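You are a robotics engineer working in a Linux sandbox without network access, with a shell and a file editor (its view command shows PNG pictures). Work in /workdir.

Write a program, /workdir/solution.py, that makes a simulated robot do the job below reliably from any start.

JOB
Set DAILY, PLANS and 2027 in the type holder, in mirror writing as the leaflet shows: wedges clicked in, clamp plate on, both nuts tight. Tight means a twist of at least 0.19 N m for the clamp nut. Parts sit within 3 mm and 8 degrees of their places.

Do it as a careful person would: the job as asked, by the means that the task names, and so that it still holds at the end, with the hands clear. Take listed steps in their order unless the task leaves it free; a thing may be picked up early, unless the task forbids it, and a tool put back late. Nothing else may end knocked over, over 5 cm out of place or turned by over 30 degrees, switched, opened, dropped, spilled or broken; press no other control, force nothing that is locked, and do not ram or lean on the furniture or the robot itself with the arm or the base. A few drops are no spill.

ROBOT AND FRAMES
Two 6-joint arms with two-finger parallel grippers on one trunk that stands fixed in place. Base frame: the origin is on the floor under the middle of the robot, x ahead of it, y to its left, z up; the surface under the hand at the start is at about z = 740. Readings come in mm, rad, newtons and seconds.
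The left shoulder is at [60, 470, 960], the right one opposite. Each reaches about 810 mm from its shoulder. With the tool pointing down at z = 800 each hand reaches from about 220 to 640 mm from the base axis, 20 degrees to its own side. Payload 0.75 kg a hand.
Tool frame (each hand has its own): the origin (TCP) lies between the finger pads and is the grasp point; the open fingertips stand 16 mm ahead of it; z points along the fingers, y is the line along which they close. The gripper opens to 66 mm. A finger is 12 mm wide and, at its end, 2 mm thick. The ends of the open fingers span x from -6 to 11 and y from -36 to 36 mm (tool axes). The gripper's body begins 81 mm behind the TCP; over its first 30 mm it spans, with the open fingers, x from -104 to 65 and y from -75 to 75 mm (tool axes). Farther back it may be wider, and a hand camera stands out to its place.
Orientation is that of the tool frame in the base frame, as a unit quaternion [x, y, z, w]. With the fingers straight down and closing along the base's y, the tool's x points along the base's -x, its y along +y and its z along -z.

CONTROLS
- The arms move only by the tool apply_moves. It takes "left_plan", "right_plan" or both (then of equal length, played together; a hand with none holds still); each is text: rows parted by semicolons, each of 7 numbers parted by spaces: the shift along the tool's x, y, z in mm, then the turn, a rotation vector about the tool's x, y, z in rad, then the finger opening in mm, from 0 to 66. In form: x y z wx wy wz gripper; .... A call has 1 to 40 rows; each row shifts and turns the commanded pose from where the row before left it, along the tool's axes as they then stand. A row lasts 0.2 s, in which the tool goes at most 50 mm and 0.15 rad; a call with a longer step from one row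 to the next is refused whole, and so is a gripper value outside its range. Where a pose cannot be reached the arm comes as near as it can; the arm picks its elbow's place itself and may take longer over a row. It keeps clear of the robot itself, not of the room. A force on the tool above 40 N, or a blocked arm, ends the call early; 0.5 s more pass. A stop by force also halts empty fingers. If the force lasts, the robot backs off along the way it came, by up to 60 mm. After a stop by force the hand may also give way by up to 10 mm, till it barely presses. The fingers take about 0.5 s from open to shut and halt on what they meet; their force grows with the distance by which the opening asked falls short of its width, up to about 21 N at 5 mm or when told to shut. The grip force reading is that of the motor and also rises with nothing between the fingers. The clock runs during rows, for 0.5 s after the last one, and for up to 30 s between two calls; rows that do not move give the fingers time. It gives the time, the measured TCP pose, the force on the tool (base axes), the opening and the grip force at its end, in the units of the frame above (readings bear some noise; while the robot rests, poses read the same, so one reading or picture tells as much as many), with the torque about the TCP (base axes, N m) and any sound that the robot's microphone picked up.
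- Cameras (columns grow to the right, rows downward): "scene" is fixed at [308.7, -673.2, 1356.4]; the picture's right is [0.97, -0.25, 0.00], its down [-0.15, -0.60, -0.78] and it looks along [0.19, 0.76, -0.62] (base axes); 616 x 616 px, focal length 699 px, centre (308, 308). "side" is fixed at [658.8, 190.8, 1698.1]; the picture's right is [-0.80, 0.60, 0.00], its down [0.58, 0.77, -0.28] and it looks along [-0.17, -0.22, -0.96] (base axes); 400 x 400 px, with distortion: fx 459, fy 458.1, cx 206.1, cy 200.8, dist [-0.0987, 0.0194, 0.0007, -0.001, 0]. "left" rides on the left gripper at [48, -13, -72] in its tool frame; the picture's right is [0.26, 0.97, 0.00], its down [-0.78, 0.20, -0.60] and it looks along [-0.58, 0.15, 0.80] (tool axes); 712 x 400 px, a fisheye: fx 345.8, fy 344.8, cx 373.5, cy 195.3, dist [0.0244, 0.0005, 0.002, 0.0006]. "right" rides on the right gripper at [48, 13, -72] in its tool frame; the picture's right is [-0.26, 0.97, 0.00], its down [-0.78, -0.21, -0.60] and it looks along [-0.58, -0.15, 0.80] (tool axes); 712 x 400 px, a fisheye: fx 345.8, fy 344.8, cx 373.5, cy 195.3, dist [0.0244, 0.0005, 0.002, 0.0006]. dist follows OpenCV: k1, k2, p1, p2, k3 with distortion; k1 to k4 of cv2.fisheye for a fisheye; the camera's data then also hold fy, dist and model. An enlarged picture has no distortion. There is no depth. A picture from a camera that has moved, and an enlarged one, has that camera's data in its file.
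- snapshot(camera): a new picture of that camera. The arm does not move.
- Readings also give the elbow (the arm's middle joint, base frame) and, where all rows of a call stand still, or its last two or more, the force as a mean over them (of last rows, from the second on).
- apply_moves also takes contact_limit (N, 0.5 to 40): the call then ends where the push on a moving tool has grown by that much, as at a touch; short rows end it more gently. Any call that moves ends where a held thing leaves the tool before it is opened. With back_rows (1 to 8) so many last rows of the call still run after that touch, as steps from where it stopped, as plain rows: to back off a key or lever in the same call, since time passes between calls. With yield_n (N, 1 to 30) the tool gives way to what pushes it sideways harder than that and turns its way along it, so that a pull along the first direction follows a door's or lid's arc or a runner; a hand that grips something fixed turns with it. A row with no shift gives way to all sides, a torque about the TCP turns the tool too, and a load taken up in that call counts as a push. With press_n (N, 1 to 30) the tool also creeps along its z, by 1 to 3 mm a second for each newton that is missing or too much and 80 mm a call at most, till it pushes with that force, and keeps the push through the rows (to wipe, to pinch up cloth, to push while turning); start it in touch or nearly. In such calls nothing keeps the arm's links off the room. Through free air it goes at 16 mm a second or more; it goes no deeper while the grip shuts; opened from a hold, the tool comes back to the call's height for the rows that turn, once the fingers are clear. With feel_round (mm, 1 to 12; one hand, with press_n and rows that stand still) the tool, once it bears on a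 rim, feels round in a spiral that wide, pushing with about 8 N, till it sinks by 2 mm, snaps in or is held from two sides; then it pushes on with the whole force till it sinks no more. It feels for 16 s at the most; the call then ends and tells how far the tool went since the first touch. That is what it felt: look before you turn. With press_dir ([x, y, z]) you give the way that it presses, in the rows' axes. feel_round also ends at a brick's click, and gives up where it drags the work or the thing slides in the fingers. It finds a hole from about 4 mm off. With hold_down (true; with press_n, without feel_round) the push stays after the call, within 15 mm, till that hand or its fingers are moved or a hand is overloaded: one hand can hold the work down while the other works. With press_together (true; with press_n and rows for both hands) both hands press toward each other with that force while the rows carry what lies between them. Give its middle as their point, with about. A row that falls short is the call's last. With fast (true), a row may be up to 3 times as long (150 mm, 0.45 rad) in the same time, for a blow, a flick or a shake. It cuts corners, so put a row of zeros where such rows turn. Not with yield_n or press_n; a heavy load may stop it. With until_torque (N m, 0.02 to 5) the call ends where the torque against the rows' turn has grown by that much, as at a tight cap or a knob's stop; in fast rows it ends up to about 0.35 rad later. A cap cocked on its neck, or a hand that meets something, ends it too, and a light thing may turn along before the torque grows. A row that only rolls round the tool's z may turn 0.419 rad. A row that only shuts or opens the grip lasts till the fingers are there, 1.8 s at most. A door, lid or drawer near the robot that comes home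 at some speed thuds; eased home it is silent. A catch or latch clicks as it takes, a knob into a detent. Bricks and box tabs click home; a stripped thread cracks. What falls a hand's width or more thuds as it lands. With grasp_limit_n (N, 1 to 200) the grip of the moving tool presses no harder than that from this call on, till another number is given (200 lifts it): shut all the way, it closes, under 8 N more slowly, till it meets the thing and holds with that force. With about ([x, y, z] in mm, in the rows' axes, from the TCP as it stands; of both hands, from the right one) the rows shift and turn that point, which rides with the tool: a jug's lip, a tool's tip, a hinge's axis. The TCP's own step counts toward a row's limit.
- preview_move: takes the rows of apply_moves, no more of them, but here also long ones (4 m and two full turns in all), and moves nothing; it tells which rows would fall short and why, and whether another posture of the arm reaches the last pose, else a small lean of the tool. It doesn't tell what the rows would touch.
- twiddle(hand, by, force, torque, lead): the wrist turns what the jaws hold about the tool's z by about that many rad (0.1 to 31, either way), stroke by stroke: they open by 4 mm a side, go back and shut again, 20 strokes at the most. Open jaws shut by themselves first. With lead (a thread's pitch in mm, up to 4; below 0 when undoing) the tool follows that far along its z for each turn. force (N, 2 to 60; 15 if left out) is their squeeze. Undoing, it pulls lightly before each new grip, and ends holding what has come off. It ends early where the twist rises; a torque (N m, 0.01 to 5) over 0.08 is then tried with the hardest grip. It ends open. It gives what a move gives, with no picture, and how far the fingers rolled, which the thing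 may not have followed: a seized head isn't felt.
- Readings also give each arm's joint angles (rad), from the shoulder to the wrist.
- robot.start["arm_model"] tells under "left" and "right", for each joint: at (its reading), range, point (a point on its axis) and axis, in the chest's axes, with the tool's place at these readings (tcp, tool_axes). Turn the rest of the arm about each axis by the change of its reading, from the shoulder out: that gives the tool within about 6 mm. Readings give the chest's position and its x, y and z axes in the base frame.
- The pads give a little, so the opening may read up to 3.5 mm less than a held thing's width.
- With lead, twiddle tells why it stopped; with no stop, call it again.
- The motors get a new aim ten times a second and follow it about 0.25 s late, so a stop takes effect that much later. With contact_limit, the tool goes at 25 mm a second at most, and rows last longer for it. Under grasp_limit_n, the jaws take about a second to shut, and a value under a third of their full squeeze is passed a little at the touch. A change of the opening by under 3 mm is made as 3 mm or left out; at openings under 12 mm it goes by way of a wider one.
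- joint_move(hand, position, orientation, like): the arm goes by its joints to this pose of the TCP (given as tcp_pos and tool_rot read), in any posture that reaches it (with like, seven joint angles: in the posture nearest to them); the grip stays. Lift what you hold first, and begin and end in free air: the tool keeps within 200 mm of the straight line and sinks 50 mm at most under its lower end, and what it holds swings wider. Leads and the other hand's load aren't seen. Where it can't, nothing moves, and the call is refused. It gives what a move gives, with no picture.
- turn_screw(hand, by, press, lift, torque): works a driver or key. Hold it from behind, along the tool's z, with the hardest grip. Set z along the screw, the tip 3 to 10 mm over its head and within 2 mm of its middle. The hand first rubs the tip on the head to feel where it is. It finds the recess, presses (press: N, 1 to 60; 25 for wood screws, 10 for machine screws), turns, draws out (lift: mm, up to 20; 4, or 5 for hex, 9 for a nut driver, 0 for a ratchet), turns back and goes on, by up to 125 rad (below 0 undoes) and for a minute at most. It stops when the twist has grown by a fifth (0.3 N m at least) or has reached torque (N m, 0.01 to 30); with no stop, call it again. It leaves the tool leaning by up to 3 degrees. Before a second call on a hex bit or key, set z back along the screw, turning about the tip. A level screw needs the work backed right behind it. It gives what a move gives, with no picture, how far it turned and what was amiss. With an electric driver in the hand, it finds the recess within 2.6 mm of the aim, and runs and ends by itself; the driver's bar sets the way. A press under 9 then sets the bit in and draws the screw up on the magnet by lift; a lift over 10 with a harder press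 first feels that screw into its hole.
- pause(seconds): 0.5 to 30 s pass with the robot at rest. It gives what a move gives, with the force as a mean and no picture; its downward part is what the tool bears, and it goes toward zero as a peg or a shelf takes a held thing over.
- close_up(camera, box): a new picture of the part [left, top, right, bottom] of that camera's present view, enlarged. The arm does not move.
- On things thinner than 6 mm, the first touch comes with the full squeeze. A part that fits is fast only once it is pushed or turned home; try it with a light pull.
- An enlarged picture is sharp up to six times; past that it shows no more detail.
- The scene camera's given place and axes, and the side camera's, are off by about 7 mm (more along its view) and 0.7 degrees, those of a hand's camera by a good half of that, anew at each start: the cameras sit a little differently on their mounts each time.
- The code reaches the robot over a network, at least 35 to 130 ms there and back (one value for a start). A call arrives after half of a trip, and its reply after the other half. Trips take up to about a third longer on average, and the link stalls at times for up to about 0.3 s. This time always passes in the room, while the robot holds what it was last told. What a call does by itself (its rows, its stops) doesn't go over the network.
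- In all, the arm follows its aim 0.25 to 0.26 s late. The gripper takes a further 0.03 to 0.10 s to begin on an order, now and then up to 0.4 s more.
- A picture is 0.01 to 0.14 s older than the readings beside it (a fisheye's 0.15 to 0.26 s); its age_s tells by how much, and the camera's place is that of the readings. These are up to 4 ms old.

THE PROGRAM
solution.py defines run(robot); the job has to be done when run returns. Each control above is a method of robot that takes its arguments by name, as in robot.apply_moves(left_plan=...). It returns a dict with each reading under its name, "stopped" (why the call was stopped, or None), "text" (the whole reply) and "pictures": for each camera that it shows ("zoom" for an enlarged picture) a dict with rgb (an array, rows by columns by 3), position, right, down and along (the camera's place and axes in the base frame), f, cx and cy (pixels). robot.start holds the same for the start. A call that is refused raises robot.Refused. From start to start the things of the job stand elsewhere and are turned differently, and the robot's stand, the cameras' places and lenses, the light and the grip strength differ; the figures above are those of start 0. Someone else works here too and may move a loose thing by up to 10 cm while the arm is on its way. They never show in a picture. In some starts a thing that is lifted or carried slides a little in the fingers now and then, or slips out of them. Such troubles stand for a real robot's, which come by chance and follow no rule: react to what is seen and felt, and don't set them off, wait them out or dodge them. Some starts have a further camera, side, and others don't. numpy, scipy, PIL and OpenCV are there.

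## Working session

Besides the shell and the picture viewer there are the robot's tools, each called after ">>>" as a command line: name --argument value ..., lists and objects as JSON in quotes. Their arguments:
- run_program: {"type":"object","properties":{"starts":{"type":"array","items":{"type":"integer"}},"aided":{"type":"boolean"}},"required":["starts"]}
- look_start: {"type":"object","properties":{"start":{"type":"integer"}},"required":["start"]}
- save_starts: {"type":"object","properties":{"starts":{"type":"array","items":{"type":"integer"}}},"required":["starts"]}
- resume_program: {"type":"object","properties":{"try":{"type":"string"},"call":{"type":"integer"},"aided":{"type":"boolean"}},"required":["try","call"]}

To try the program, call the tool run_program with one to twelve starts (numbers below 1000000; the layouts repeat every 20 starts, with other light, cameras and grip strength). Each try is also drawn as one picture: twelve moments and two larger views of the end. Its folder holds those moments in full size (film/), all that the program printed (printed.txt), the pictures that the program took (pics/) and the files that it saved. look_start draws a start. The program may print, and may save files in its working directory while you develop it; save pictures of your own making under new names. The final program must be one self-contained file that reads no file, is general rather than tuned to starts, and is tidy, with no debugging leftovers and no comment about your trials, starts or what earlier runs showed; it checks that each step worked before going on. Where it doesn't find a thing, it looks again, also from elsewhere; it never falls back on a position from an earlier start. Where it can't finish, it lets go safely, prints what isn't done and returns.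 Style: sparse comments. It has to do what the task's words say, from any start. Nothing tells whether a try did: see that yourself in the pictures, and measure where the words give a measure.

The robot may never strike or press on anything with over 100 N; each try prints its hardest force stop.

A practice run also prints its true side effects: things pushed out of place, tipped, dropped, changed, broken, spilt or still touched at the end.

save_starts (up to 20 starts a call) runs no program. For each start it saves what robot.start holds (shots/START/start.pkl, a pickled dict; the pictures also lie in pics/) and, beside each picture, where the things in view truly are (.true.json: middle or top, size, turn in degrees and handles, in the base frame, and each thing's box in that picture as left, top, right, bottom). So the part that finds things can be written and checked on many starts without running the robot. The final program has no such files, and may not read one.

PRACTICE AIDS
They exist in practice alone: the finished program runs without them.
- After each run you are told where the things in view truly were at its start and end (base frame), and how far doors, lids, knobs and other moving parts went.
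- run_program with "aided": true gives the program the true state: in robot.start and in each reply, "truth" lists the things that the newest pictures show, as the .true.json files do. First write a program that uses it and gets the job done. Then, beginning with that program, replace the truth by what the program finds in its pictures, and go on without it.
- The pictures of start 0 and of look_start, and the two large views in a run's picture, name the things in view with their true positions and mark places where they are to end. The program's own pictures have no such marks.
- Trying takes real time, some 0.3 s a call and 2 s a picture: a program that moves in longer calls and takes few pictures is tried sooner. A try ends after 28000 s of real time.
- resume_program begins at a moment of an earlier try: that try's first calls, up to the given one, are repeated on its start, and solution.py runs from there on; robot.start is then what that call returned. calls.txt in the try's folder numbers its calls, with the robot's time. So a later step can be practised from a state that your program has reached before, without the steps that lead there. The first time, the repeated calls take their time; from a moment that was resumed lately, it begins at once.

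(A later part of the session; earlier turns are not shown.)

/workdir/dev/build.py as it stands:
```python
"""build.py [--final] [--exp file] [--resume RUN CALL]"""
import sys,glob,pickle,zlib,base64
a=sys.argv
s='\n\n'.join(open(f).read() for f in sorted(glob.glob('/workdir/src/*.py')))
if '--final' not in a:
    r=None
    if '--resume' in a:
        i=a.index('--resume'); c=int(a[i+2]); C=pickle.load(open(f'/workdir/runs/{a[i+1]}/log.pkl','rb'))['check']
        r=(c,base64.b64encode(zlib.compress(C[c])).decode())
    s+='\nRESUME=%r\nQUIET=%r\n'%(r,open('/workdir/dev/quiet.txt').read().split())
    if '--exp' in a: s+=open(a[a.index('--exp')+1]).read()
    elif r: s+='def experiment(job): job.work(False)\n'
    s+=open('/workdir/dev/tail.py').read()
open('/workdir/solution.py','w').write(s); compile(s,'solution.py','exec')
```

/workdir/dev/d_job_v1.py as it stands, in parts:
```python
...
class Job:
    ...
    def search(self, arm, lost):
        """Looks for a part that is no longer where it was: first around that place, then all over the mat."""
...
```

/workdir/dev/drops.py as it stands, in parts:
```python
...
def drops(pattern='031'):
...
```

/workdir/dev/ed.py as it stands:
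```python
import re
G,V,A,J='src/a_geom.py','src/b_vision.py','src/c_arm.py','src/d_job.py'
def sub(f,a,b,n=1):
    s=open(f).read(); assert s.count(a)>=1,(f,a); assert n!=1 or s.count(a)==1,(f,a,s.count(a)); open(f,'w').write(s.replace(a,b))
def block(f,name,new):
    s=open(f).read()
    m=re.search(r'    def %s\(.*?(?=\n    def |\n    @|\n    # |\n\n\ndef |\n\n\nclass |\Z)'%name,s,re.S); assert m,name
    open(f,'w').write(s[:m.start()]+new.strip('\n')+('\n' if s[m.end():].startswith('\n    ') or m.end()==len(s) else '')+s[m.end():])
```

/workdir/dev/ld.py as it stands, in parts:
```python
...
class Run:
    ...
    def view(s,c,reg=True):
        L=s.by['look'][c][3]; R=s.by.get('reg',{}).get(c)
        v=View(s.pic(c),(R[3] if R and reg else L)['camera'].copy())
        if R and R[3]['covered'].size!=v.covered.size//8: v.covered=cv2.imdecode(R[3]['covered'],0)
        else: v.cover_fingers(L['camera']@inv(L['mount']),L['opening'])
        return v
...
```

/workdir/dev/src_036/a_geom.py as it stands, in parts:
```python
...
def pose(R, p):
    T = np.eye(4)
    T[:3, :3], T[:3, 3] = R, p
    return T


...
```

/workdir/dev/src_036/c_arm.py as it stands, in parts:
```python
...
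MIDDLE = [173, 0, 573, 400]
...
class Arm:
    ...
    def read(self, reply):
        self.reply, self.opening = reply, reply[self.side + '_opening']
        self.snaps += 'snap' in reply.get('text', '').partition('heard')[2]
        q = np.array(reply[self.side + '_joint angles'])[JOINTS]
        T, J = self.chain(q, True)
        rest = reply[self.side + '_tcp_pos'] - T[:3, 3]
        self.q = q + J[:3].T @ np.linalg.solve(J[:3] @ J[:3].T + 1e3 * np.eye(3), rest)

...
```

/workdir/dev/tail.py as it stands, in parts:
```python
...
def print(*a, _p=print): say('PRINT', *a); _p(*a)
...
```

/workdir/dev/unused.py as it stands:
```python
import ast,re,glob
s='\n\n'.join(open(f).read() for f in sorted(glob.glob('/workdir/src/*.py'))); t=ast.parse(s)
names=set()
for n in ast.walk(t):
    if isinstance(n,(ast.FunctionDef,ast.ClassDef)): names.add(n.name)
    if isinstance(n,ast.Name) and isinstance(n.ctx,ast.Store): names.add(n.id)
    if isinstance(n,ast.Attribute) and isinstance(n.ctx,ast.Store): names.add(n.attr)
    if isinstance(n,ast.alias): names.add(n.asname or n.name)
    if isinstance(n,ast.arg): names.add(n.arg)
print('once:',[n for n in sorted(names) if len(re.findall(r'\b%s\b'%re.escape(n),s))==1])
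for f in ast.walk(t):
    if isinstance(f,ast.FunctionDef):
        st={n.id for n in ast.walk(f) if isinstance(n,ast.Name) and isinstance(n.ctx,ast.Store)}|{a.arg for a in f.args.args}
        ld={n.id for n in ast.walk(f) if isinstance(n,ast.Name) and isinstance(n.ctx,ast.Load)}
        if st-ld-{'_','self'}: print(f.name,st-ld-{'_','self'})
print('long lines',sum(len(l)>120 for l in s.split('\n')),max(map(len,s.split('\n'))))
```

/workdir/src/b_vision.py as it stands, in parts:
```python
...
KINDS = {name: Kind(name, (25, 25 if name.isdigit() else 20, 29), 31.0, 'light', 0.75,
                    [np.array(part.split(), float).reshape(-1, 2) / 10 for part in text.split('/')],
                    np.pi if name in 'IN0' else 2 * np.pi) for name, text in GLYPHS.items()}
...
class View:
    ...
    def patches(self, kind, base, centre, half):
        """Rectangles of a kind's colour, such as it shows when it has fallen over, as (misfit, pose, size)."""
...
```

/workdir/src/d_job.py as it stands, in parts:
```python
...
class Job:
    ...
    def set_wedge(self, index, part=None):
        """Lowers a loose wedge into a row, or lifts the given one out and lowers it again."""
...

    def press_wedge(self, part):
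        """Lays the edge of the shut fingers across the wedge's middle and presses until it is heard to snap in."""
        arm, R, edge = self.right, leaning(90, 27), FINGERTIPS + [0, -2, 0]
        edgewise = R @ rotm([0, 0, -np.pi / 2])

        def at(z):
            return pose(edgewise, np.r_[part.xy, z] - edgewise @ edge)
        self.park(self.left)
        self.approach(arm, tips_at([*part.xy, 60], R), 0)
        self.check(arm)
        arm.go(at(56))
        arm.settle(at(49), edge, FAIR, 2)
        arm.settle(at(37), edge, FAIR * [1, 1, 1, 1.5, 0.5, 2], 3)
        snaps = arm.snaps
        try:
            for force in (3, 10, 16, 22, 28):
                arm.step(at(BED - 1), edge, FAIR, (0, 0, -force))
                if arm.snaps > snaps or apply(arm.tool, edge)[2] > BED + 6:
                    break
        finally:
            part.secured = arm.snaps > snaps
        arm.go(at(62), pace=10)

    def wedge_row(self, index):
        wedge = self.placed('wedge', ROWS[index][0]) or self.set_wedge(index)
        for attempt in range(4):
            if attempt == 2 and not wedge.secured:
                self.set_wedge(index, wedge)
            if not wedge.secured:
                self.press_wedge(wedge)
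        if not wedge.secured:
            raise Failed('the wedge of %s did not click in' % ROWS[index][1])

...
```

View /tmp/m.png

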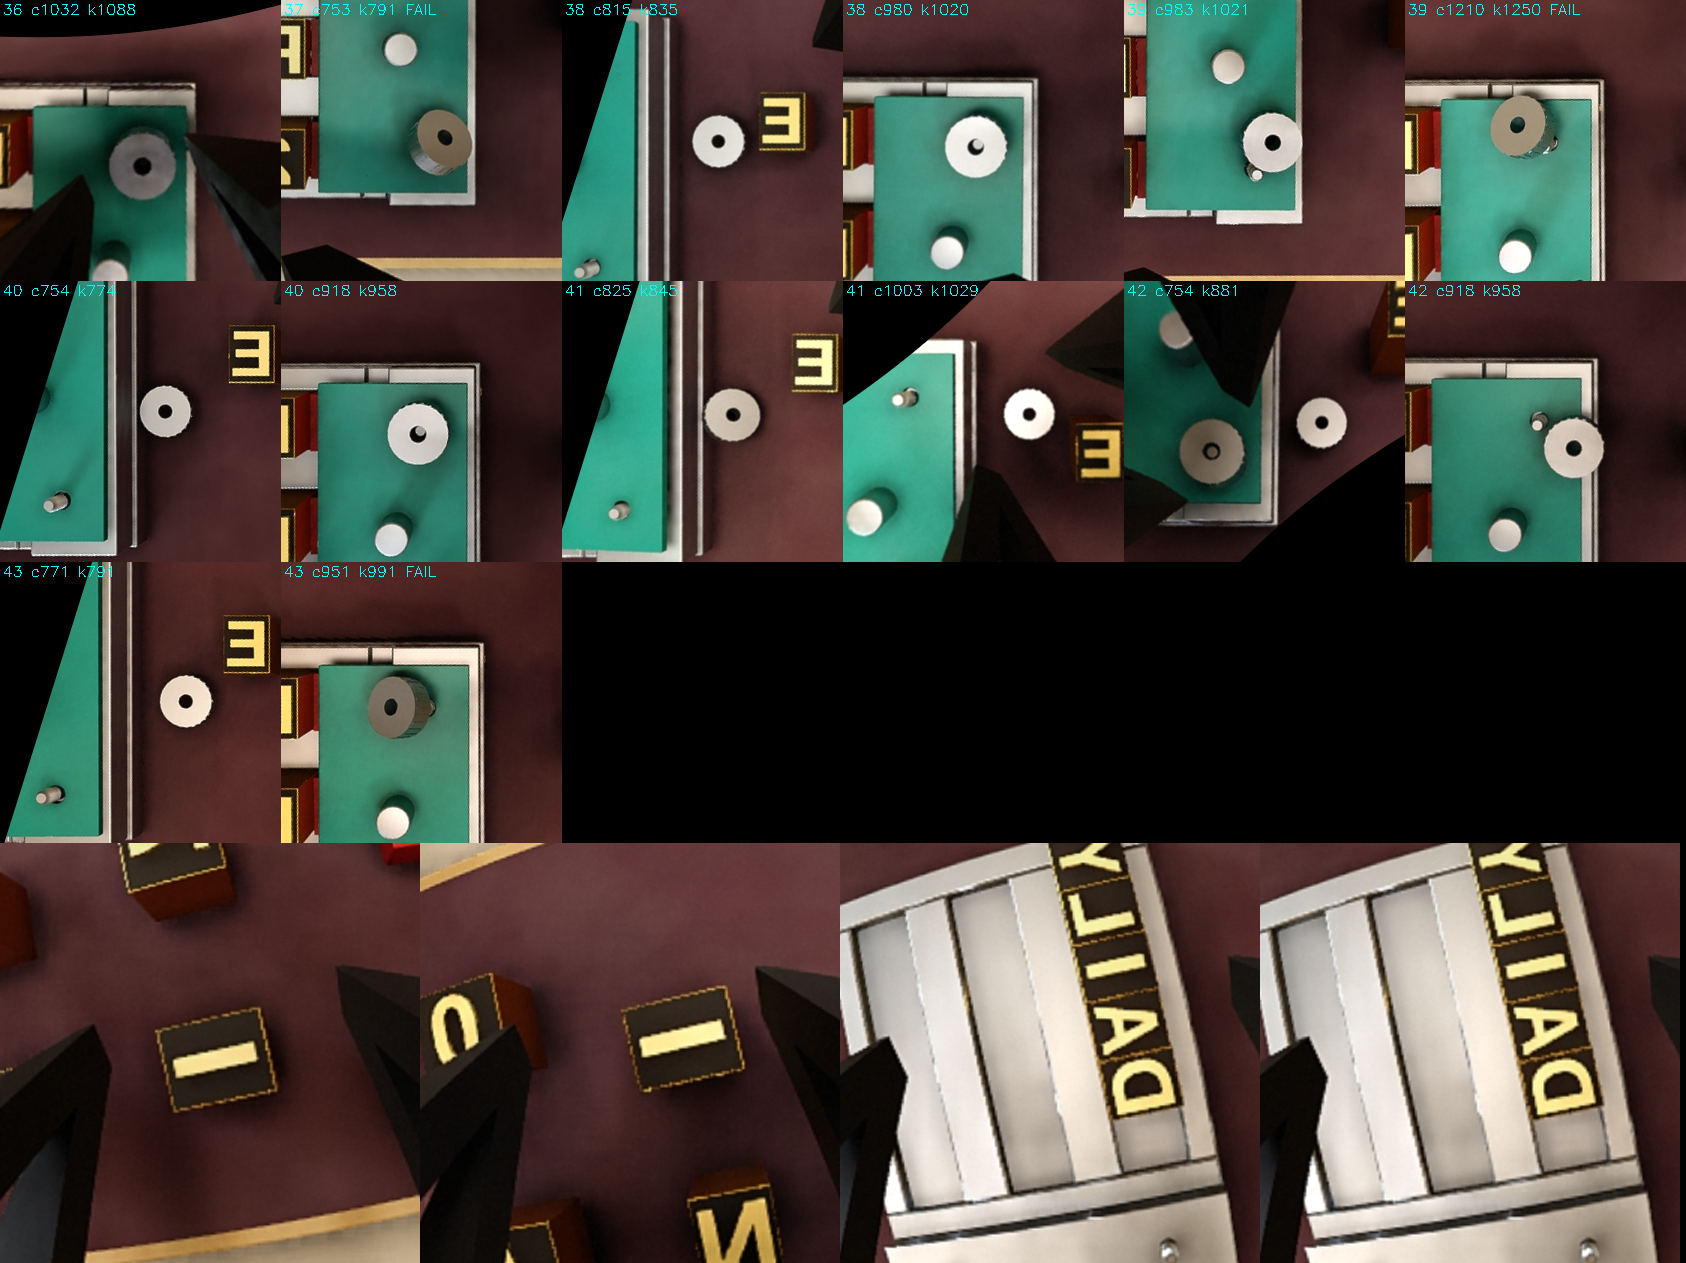

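```bash
cd /workdir && cat > /tmp/p8.py <<'EOF'
import glob,re,numpy as np
rows=[]
for f in sorted(glob.glob('runs/03[578]*/log.txt')):
    L=open(f).read().split('\n'); cur=None
    for l in L:
        if '== press_wedge' in l: cur=dict(run=f[14:18],c=int(l.split()[0]),tips=[],snap=False,err=[],F=[]); rows.append(cur); continue
        if cur is None: continue
        if '== ' in l and 'approach' not in l and 'check' not in l: cur=None; continue
        if 'snap' in l and 'heard' in l: cur['snap']=True
        m=re.search(r'tip \[(.*?)\] err \[(.*?)\].* C \[(.*?)\]',l)
        if m: cur['tips'].append(np.array(m[1].split(),float)); cur['F'].append(np.array(m[3].split(','),float))
for r in rows:
    t=r['tips']
    if t and t[0][0]<-30: print(r['run'],r['c'],'*' if r['snap'] else ' ',len(t),*[np.round(x,1) for x in (t[0],t[1],t[-1])],np.round(r['F'][-1]))
EOF
python3 /tmp/p8.py
```

```text
1024 527 * 3 [-45.  -30.5  28.5] [-45.3 -32.   27.7] [-45.4 -31.8  27.1] [ 3.  6. 16.]
1025 492 * 2 [-44.7 -30.6  29.6] [-45.  -31.5  28.1] [-45.  -31.5  28.1] [ 2.  3. 15.]
1026 507 * 2 [-45.4 -31.   28.9] [-45.6 -31.6  27.6] [-45.6 -31.6  27.6] [ 3.  4. 14.]
1027 508 * 2 [-44.6 -31.4  29.4] [-44.7 -31.9  28.3] [-44.7 -31.9  28.3] [-0. -1. 17.]
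1028 479 * 2 [-44.4 -29.8  30.2] [-45.1 -30.5  29. ] [-45.1 -30.5  29. ] [ 3.  4. 13.]
1029 496 * 2 [-45.9 -30.1  29.6] [-46.6 -30.6  28.3] [-46.6 -30.6  28.3] [-3. -1. 17.]
1030 461   5 [-44.  -30.9  29.4] [-44.  -32.3  28.2] [-44.9 -32.8  28.2] [ 1.  7. 26.]
1030 472 * 2 [-44.7 -31.6  29.3] [-45.  -32.5  27.6] [-45.  -32.5  27.6] [-2. -2. 14.]
1031 454 * 2 [-45.8 -30.7  29.5] [-46.4 -31.4  28. ] [-46.4 -31.4  28. ] [-4. -1. 14.]
1032 542 * 2 [-44.5 -30.2  29.7] [-44.8 -31.3  28.4] [-44.8 -31.3  28.4] [ 0.  2. 14.]
1033 464 * 2 [-44.9 -30.8  29.2] [-45.1 -31.3  27.7] [-45.1 -31.3  27.7] [-0.  2. 14.]
1034 471 * 2 [-45.4 -30.3  29.2] [-45.5 -31.   27.7] [-45.5 -31.   27.7] [-3. -2. 14.]
1035 541 * 2 [-45.3 -30.8  29.9] [-45.4 -31.2  28.5] [-45.4 -31.2  28.5] [ 1.  1. 16.]
2026 499 * 2 [-45.4 -31.6  29.4] [-45.5 -32.8  27.8] [-45.5 -32.8  27.8] [ 1.  1. 15.]
2027 642 * 3 [-45.  -30.6  29.2] [-45.6 -31.7  28.8] [-45.8 -31.5  28.1] [-0.  3. 21.]
2028 480 * 4 [-44.7 -30.9  29. ] [-45.1 -32.5  28.6] [-45.3 -31.5  28.1] [-4.  1. 24.]
2029 630 * 2 [-45.1 -30.2  30.4] [-45.4 -31.   29.1] [-45.4 -31.   29.1] [-5. -2. 16.]
2030 557 * 3 [-44.5 -30.6  29.6] [-44.5 -31.7  28.8] [-44.5 -31.9  27.8] [ 0.  4. 19.]
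2031 497 * 2 [-44.9 -30.6  29.6] [-45.5 -31.5  27.7] [-45.5 -31.5  27.7] [ 0.  0. 15.]
2032 486 * 2 [-45.3 -30.8  29.6] [-46.2 -31.3  28.1] [-46.2 -31.3  28.1] [-4. -1. 14.]
2033 442   5 [-43.8 -31.1  29.2] [-44.1 -32.7  28.5] [-44.3 -32.9  28.9] [ 0.  7. 28.]
2033 454 * 2 [-45.  -30.6  29.3] [-45.1 -31.3  27.9] [-45.1 -31.3  27.9] [-4. -2. 14.]
2034 634 * 2 [-44.1 -30.6  29.4] [-44.3 -31.7  27.7] [-44.3 -31.7  27.7] [-1. -1. 13.]
2035 524 * 3 [-44.5 -31.2  29. ] [-45.  -32.8  28.2] [-44.9 -32.3  27.9] [ 0.  2. 19.]
2036 594 * 2 [-45.9 -31.2  29.4] [-46.1 -31.8  27.9] [-46.1 -31.8  27.9] [-1.  1. 16.]
2037 493 * 2 [-44.6 -30.   29.7] [-45.  -31.2  28.6] [-45.  -31.2  28.6] [-2.  0. 15.]
2038 567 * 2 [-44.8 -30.4  29.9] [-45.2 -31.3  28.6] [-45.2 -31.3  28.6] [-1.  1. 14.]
2039 680   5 [-44.  -31.1  28.5] [-44.  -32.6  27.7] [-44.6 -33.   27.4] [ 1.  7. 28.]
2039 691   5 [-45.1 -30.9  28.1] [-45.2 -32.5  27.6] [-45.9 -33.   27.5] [ 3. 10. 27.]
2039 720   5 [-45.3 -31.7  28.2] [-45.2 -33.2  27.5] [-45.5 -33.8  27.4] [ 1.  8. 30.]
2039 732 * 2 [-45.4 -30.8  28.4] [-45.6 -32.3  26.8] [-45.6 -32.3  26.8] [ 1.  3. 11.]
2040 498 * 3 [-44.6 -30.6  29.7] [-45.1 -31.4  28.7] [-45.4 -31.1  28.1] [ 3.  5. 22.]
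2041 486   5 [-45.  -30.4  28.7] [-45.3 -31.9  27.7] [-46.4 -31.9  27.6] [ 2.  8. 29.]
2041 497   5 [-44.6 -31.6  28.4] [-45.3 -33.1  27.6] [-45.5 -32.8  27.4] [ 3.  7. 29.]
2041 527   5 [-45.3 -31.7  28.3] [-45.1 -33.2  27.5] [-45.9 -33.4  27.3] [-2.  5. 27.]
2041 538   5 [-45.2 -31.9  28.1] [-45.7 -33.   27.5] [-46.2 -33.9  27.3] [ 3.  9. 27.]
2041 573 * 3 [-44.6 -31.2  28.8] [-45.2 -32.4  28.1] [-45.  -31.8  27.2] [ 6.  8. 18.]
2042 501 * 3 [-44.7 -30.6  29.6] [-44.8 -31.4  28.5] [-45.2 -32.   28.3] [ 6.  9. 14.]
2043 498 * 2 [-44.7 -30.9  29.3] [-45.1 -31.5  28.2] [-45.1 -31.5  28.2] [ 1.  2. 14.]
```

```bash
cd /workdir && cat >> /tmp/p8.py <<'EOF'
print()
A=np.array([(round(r['tips'][0][0]/45)*45,r['tips'][1][1],r['tips'][0][1],len(r['tips']) if r['snap'] else 9,r['tips'][1][0]-round(r['tips'][0][0]/45)*45) for r in rows if len(r['tips'])>1])
for x in (45,0,-45):
    B=A[A[:,0]==x]; print('row',x)
    for lo,hi in ((-40,-32.5),(-32.5,-32),(-32,-31.5),(-31.5,-31),(-31,-30.5),(-30.5,-20)):
        C=B[(B[:,1]>lo)&(B[:,1]<=hi)]; print('  ',lo,hi,sorted(C[:,3].astype(int).tolist()))
EOF
python3 /tmp/p8.py | tail -21
```

```text
row 45
   -40 -32.5 [3]
   -32.5 -32 [2, 2, 3]
   -32 -31.5 [2, 2, 2, 2, 2]
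   -31.5 -31 [2, 2, 2, 2]
   -31 -30.5 [2, 2, 2, 2, 2, 2, 2, 2, 2, 2, 3, 3]
   -30.5 -20 [2, 2, 2, 2, 2]
row 0
   -40 -32.5 []
   -32.5 -32 [2, 3]
   -32 -31.5 [2, 2, 2, 2, 2, 2, 2, 2, 2, 2]
   -31.5 -31 [2, 2, 2, 2, 2, 2, 2, 2, 2, 5]
   -31 -30.5 [2, 2, 2, 2, 2, 2, 2]
   -30.5 -20 [2]
row -45
   -40 -32.5 [2, 2, 3, 4, 9, 9, 9, 9, 9, 9, 9]
   -32.5 -32 [2, 3, 3, 9]
   -32 -31.5 [2, 2, 2, 2, 2, 2, 2, 3, 3, 9]
   -31.5 -31 [2, 2, 2, 2, 2, 2, 2, 2, 2, 2, 3, 3]
   -31 -30.5 [2, 2]
   -30.5 -20 []
```

```bash
cd /workdir && cat > /tmp/t6.py <<'EOF'
exec(open('dev/ed.py').read())
sub(J,'''    def press_wedge(self, part):
        """Lays the edge of the shut fingers across the wedge's middle and presses until it is heard to snap in."""
''','''    def press_wedge(self, part, ahead):
        """Lays the edge of the shut fingers across the wedge, a little toward the type from its middle,
        and presses until it is heard to snap in."""
''')
sub(J,"return pose(edgewise, np.r_[part.xy, z] - edgewise @ edge)","return pose(edgewise, np.r_[part.xy + (0, ahead), z] - edgewise @ edge)")
sub(J,"""        for attempt in range(4):
            if attempt == 2 and not wedge.secured:
                self.set_wedge(index, wedge)
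            if not wedge.secured:
                self.press_wedge(wedge)
""","""        for attempt, ahead in enumerate((1.3, 2.8, 1.8, 0.5)):
            if attempt == 2 and not wedge.secured:
                self.set_wedge(index, wedge)
            if not wedge.secured:
                self.press_wedge(wedge, ahead)
""")
EOF
python3 /tmp/t6.py; cat > /tmp/p9.py <<'EOF'
exec(open('/workdir/dev/drops.py').read())
K=KINDS['nut']
for n,c0,c1 in (('037_start2027',1188,1260),('037_start2032',875,945),('038_start2037',753,825),('038_start2039',1210,1282),('038_start2043',951,1025)):
    r=Run(n); print(n)
    for c in [k for k in sorted(r.by['look']) if c0<k<c1 and r.by['look'][k][3]['box']==MIDDLE]:
        v=r.view(c); P=sorted(v.patches(K,20,v.camera[:2,3],150),key=lambda p:p[0]); out=[]
        for m,T,s in P:
            if all(np.linalg.norm(T[:2,3]-o[1])>8 for o in out): out.append((m,T[:2,3],s))
        if out: print('  ',c,*['%.0f %s %s;'%o for o in out])
EOF
python3 /tmp/p9.py | cut -c1-200
```

```text
037_start2027
   1198 6 [19.3 98.5] [ 9.5 23.5]; 6 [-20.9  98.5] [ 9.5 23.0]; 10 [-57.7 347.7] [ 6.0 21.5]; 12 [-21.2  77.7] [28.0 14.5]; 17 [17.8 84.0] [14.5  9.5];
   1202 8 [237.4 167.3] [ 8.8 23.3]; 10 [ 35.2 102.8] [10.0 19.5]; 14 [ -4.3 102.8] [11.0 30.5]; 15 [68.9 88.0] [16.5  8.0];
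   1208 9 [-44.8 -67.8] [23.7 23.7]; 18 [ 31.4 -78.9] [13.8 21.0];
   1212 7 [ 248.3 -146.0] [24.0  8.5]; 10 [ 206.6 -185.0] [21.0  8.0]; 18 [ 35.2 -77.2] [25.0 13.4];
   1216 6 [ 72.3 -32.0] [21.0  9.5];
   1222 11 [194.7 140.2] [25.5  9.5]; 13 [271.4 165.7] [10.3 31.0]; 14 [41.2 95.5] [10.0 17.5]; 16 [211.5 134.5] [20.7 12.1];
   1226 9 [22.2 74.1] [10.0 19.0]; 11 [-21.5  74.1] [10.0 17.5]; 16 [-48.0 -72.4] [24.0 29.5];
   1230 16 [-27.4 -17.5] [19.5 11.5];
   1234 7 [-23.1  82.0] [10.0 23.0]; 8 [21.9 82.2] [25.0 10.2]; 8 [-46.4 -74.2] [24.0 24.0];
   1236 11 [203.2  24.3] [26.0 12.0];
   1238 6 [-59.7  85.5] [26.5 10.0];
   1250 11 [69.1 25.2] [21.5  8.0]; 16 [211.4  24.4] [22.0 13.5];
   1254 12 [-63.1  99.9] [11.5 21.5];
037_start2032
   885 6 [-20.4  99.0] [ 9.5 23.5]; 7 [18.8 99.0] [ 9.5 23.0]; 10 [ 48.1 347.0] [ 6.5 22.5]; 11 [-21.2  81.5] [20.5 13.0]; 17 [52.3 99.0] [ 9.5 16.0];
   889 8 [ -3.4 102.9] [10.5 25.5]; 11 [ 36.1 102.7] [10.0 30.5]; 16 [ 66.4 102.4] [10.5 16.0];
   895 12 [-30.6 -73.9] [24.0 27.2]; 16 [  -5.5 -127.3] [20.9 20.9];
   899 15 [-23.4 -81.1] [15.0 10.5];
   903 5 [ 72.0 -30.5] [26.0  9.0]; 17 [ 193.0 -310.5] [13.0  9.0];
   907 10 [192.6 278.1] [22.6  9.2];
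   909 15 [194.8 254.1] [24.1 13.9];
   913 9 [-32.0 -77.7] [23.5 24.0]; 10 [21.8 73.5] [10.0 18.5]; 11 [-21.7  73.5] [11.0 18.5];
   915 15 [-36.5 -69.0] [17.1  9.7]; 16 [ 64.6 -12.4] [34.5  8.0]; 17 [ 26.4 -15.1] [13.2 27.9];
   917 17 [-211.0   52.3] [19.3 13.1];
   921 13 [-20.3  81.4] [10.0 18.0];
   923 7 [28.1 88.4] [ 9.0 26.0]; 8 [-15.4  48.9] [22.0  8.0]; 10 [193.0  27.4] [27.1  9.4]; 10 [65.1  5.9] [29.0  8.0]; 14 [-15.4  -0.9] [17.5  8.0]; 14 [60.4 88.6] [ 9.5 16.5];
   925 17 [-56.3  85.7] [10.5 33.0]; 18 [-55.1 -25.3] [10.5 15.5];
   937 9 [28.1 47.4] [25.0  8.0]; 9 [28.3 15.9] [24.0  8.5]; 11 [69.1  2.4] [30.0  8.0];
038_start2037
   763 7 [17.3 98.4] [ 9.5 26.0]; 7 [-21.4  98.4] [ 9.5 26.5]; 8 [-22.4  79.2] [24.0 14.5]; 17 [-55.9  98.4] [ 9.5 14.5];
   767 6 [ 34.6 102.8] [ 9.5 22.5]; 14 [ -2.2 102.8] [ 9.5 17.0];
   773 16 [-37.3 -74.1] [28.0 26.5];
   777 18 [ 153.0 -180.1] [17.0  9.4];
   779 16 [ 165.1 -221.2] [15.6  9.7]; 17 [ 147.4 -189.2] [17.5 10.0]; 18 [  66.9 -354.9] [12.0 16.0];
   781 4 [ 74.2 -30.9] [23.0  9.0]; 12 [ 271.2 -101.6] [11.7 22.6];
   787 12 [294.2 163.3] [24.5 21.0]; 12 [234.5 160.4] [10.0 20.6];
   791 7 [-18.3 -10.4] [24.5 11.0]; 11 [22.7 72.9] [10.0 18.0]; 12 [-20.3  73.4] [10.0 18.0]; 16 [-38.2 -77.8] [24.4 26.1];
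   793 10 [-15.1  26.1] [20.5  8.0]; 17 [-14.1 -12.9] [30.5 10.0]; 17 [ 133.2 -237.4] [23.5 34.5];
   795 18 [-66.4 -19.9] [16.0  8.0];
   799 9 [22.9 81.9] [ 9.5 20.5]; 10 [-20.6  81.9] [ 9.5 19.5]; 15 [-43.6 -77.2] [11.8 22.2];
   801 11 [29.2 88.4] [ 9.0 19.5]; 13 [65.4 -0.9] [19.5  8.0]; 15 [115.2  27.5] [21.2 23.5]; 18 [103.1  14.4] [16.5 22.8];
   803 7 [-59.9  85.3] [10.0 26.0];
   809 17 [-178.7 -419.5] [25.0 18.4];
   813 16 [  34.9 -214.5] [16.5  9.6];
   815 9 [70.4  2.5] [22.0  8.0]; 12 [256.8 -50.0] [ 8.4 20.1];
   819 17 [ 26.8 140.6] [19.9 25.0]; 17 [ 13.7 169.2] [15.1  9.6];
   821 18 [-202.1  208.4] [14.5 23.3];
038_start2039
   1220 6 [19.6 98.7] [ 9.5 25.0]; 8 [-20.4  98.7] [ 9.5 27.0]; 13 [-21.4  77.4] [29.0 15.0]; 16 [-54.9  98.7] [ 9.5 15.0]; 16 [-17.6 204.7] [ 9.5 17.0]; 18 [19.9 83.9] [15.0 12.5];
   1224 8 [ 35.0 102.1] [10.5 26.5]; 8 [ -4.0 101.9] [11.0 24.5]; 12 [-19.0 145.6] [26.5 12.5];
   1230 8 [-41.8 -71.9] [24.0 24.0];
   1232 18 [ -61.4 -179.4] [11.7 18.4];
   1234 15 [ 234.7 -194.5] [16.5 10.5]; 17 [ 228.7 -141.2] [16.0  8.5]; 17 [ 228.4 -164.0] [14.5  8.0];
   1236 18 [ 240.9 -210.9] [20.3 14.0];
   1238 7 [ 72.5 -32.6] [20.5  9.5]; 15 [ 187.0 -301.6] [31.5  9.5]; 16 [ 274.3 -124.9] [35.0  8.0];
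   1242 17 [250.3 205.4] [20.1 23.8]; 17 [281.9 222.2] [12.0 17.5];
   1244 18 [237.9 137.5] [14.5 11.0];
   1248 8 [-44.3 -71.9] [24.0 24.0]; 9 [21.2 72.8] [11.0 19.5]; 11 [-22.0  72.8] [10.0 18.0];
   1252 7 [-66.7 -20.5] [23.0  8.0]; 15 [-51.2 -73.2] [10.4 19.3]; 17 [ -22.1 -219.5] [ 9.6 15.3];
   1256 6 [21.9 82.3] [ 9.5 23.5]; 8 [-43.6 -70.7] [24.0 24.0]; 10 [-51.1  83.5] [ 8.0 20.5]; 12 [-19.8  82.0] [10.0 18.0]; 13 [ 54.2 -63.2] [26.5 21.0];
   1258 5 [28.2 88.1] [ 9.0 24.0]; 11 [-15.8  47.9] [20.5  8.0];
   1260 10 [-62.8  85.1] [ 9.5 20.0]; 13 [-66.8  40.4] [29.0  8.0];
   1270 18 [  40.3 -358.5] [20.9 18.1];
   1272 16 [  34.3 -233.1] [10.8 21.4]; 16 [27.1 50.7] [19.0  8.0]; 16 [  59.6 -224.3] [30.0 24.0];
   1276 15 [-64.3 100.1] [12.0 20.5];
   1278 17 [-29.2 240.3] [31.3 11.9];
038_start2043
   961 5 [-21.5  98.9] [ 9.0 24.0]; 8 [18.3 98.9] [ 9.0 21.5]; 10 [-22.0  79.2] [25.5 15.0]; 16 [-141.5  108.4] [12.0 17.0]; 17 [51.8 98.7] [ 9.5 14.5];
   965 8 [ 34.0 103.5] [ 9.5 27.0]; 9 [ -4.5 104.0] [10.5 27.0]; 13 [172.5 374.0] [ 8.5 25.0]; 17 [ 64.7 103.5] [ 9.5 14.5];
   971 11 [  29.3 -346.2] [ 4.5 25.0]; 14 [-42.2 -72.2] [22.2 24.3]; 14 [  59.1 -346.2] [ 4.5 19.5]; 17 [ -19.7 -346.4] [ 4.0 18.0];
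   977 10 [ 268.2 -216.1] [21.7  8.6]; 16 [ 271.3 -231.9] [14.0 22.0];
   979 18 [233.7 -82.6] [21.5 21.5];
   985 16 [222.9 130.5] [16.5 11.0];
   989 9 [-44.0 -71.8] [23.5 24.0]; 10 [21.8 72.7] [10.5 18.5]; 12 [-21.5  72.9] [10.0 17.0]; 16 [ 21.0 -12.6] [17.0 10.0];
   991 12 [ 28.1 -16.2] [10.8 22.8];
   997 8 [-44.3 -70.5] [23.7 23.7]; 9 [21.2 82.2] [ 9.5 20.5]; 13 [-19.6  82.0] [10.0 18.0]; 13 [ 46.6 -58.9] [24.5 23.7];
   999 6 [29.5 89.5] [ 9.0 23.0]; 17 [-30.8 -24.2] [17.2 11.8];
   1001 11 [-63.1  85.5] [10.0 19.5]; 18 [-160.0   11.2] [27.3 11.9];
   1019 15 [-83.2 388.0] [22.9 15.5];
```

```bash
cd /workdir && python3 dev/build.py --final && awk 'length>120' src/*.py; python3 dev/unused.py; wc solution.py; diff dev/final_036.py solution.py
```

```text
once: []
long lines 0 120
 1566 10283 79941 solution.py
211a212
>         self.round_grip = name in ('nut', 'plate')
450a452,473
>     def slabs(self, kind, base, centre, half):
>         """Poses of a flat part that may lie aslant, from the outline of its colour."""
>         image, seen, X = self.plan(kind.shade, base + kind.top, centre, half, 1.0)
>         mask = (image * seen > max(30, 0.4 * (image * seen).max())).T.astype(np.uint8)
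>         found, clear = [], ndi.binary_erosion(seen, iterations=3)
>         for contour in cv2.findContours(mask, cv2.RETR_EXTERNAL, cv2.CHAIN_APPROX_NONE)[0]:
>             middle, size, angle = cv2.minAreaRect(contour)
>             rim = X[tuple(contour[:, 0].T)][clear[tuple(contour[:, 0].T)]]
>             if cv2.contourArea(contour) < 0.4 * kind.area or len(rim) < 200:
>                 continue
>             start = flat(*X[0, 0, :2] + middle, base, np.radians(angle + 90 * (size[0] > size[1])))
> 
>             def residual(d):
>                 eye, points = (apply(inv(start @ twist(d)), P) for P in (self.camera[:3, 3], rim))
>                 points = eye + (points - eye) * (eye[2] - kind.top) / (eye[2] - points[:, 2:])
>                 return np.r_[(np.abs(points[:, :2]) - kind.size[:2] / 2).max(1), 5 * d[3:5]]
>             T = start @ twist(least_squares(residual, np.zeros(6), loss='soft_l1', x_scale='jac').x)
>             prior = spread(2, 2, 4, 0.05, 0.05, 0.03)
>             fits = [self.refine(kind, T @ flat(0, 0, 0, yaw), prior) for yaw in (0, np.pi)]
>             found.append(max(fits, key=lambda fit: fit[1]))
>         return [T for T, alike in found if alike > kind.plain]
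> 
1003,1004c1026,1027
<         options = []
<         for arm, side, skew, lean in product(arms, range(4), (0, 9), (0, 14, 28, 38)):
---
>         options, skews = [], (0, 22, 45, 68) if part.kind.round_grip else (0, 9)
>         for arm, side, skew, lean in product(arms, range(4), skews, (0, 14, 28, 38)):
1010c1033
<                 cost = overlap + 0.1 * skew + abs(wrap(yaw_of(T), part.kind.period)) - 0.2 * room
---
>                 cost = overlap + 0.9 * (skew > 0) + abs(wrap(yaw_of(T), part.kind.period)) - 0.2 * room
1037a1061
>         radius, least = (8, kind.enough) if part.fitted else (12, 0.4) if part.on_holder else (20, kind.plain)
1039,1041c1063,1066
<             T, alike = view.locate(kind, shift(z=z) @ part.pose, prior, 8 if part.fitted else 20)
<             if alike > (kind.enough if part.fitted else kind.plain):
<                 return flat(*T[:2, 3], FLOOR if part.fitted else T[2, 3], yaw_of(T))
---
>             T, alike = view.locate(kind, shift(z=z) @ part.pose, prior, radius)
>             if alike > least:
>                 R = rotm([0, 0, yaw_of(T @ inv(part.pose))]) @ part.pose[:3, :3]
>                 return pose(R, [*T[:2, 3], FLOOR if part.fitted else T[2, 3]])
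1067c1092
<         if kind.name not in ('nut', 'plate'):
---
>         if not kind.round_grip:
1090,1091c1115,1119
<         found = [(0, T, kind.size[:2]) for _, T, _ in view.detect([kind], *where, base)]
<         found += view.patches(kind, base, *where) if kind.name not in ('nut', 'plate') else []
---
>         if kind.name == 'plate':
>             found = [(0, T, kind.size[:2]) for T in view.slabs(kind, base, *where)]
>         else:
>             found = [(0, flat(*T[:3, 3], yaw_of(T)), kind.size[:2]) for _, T, _ in view.detect([kind], *where, base)]
>             found += view.patches(kind, base, *where) if kind.name != 'nut' else []
1102c1130,1132
<             view = arm.look(MIDDLE)
---
>             view = self.look(arm, MIDDLE)
>             if base > 0:
>                 arm.register(view, self.outlines())
1112,1113c1142,1143
<         if kind.name in ('nut', 'plate'):
<             return Part(kind, flat(*T[:3, 3], yaw_of(T))), True
---
>         if kind.round_grip:
>             return Part(kind, T), True
1119a1150,1157
>     def caught_by_stud(self, part):
>         """Lists a nut that has dropped right onto a stud as fitted."""
>         for stud in STUDS if part.kind.name == 'nut' and self.placed('plate', 0) else ():
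>             if np.linalg.norm(part.xy - stud) < 3.5 and not self.placed('nut', stud[0]):
>                 part.pose, part.fitted = flat(*stud, NUT_SEAT + 3.5), True
>                 self.parts.append(part)
>         return part.fitted
> 
1126c1164
<             if part is None:
---
>             if part is None or self.caught_by_stud(part):
1275,1276c1313,1315
<     def press_wedge(self, part):
<         """Lays the edge of the shut fingers across the wedge's middle and presses until it is heard to snap in."""
---
>     def press_wedge(self, part, ahead):
>         """Lays the edge of the shut fingers across the wedge, a little toward the type from its middle,
>         and presses until it is heard to snap in."""
1281c1320
<             return pose(edgewise, np.r_[part.xy, z] - edgewise @ edge)
---
>             return pose(edgewise, np.r_[part.xy + (0, ahead), z] - edgewise @ edge)
1300c1339
<         for attempt in range(4):
---
>         for attempt, ahead in enumerate((1.3, 2.8, 1.8, 0.5)):
1304c1343
<                 self.press_wedge(wedge)
---
>                 self.press_wedge(wedge, ahead)
```

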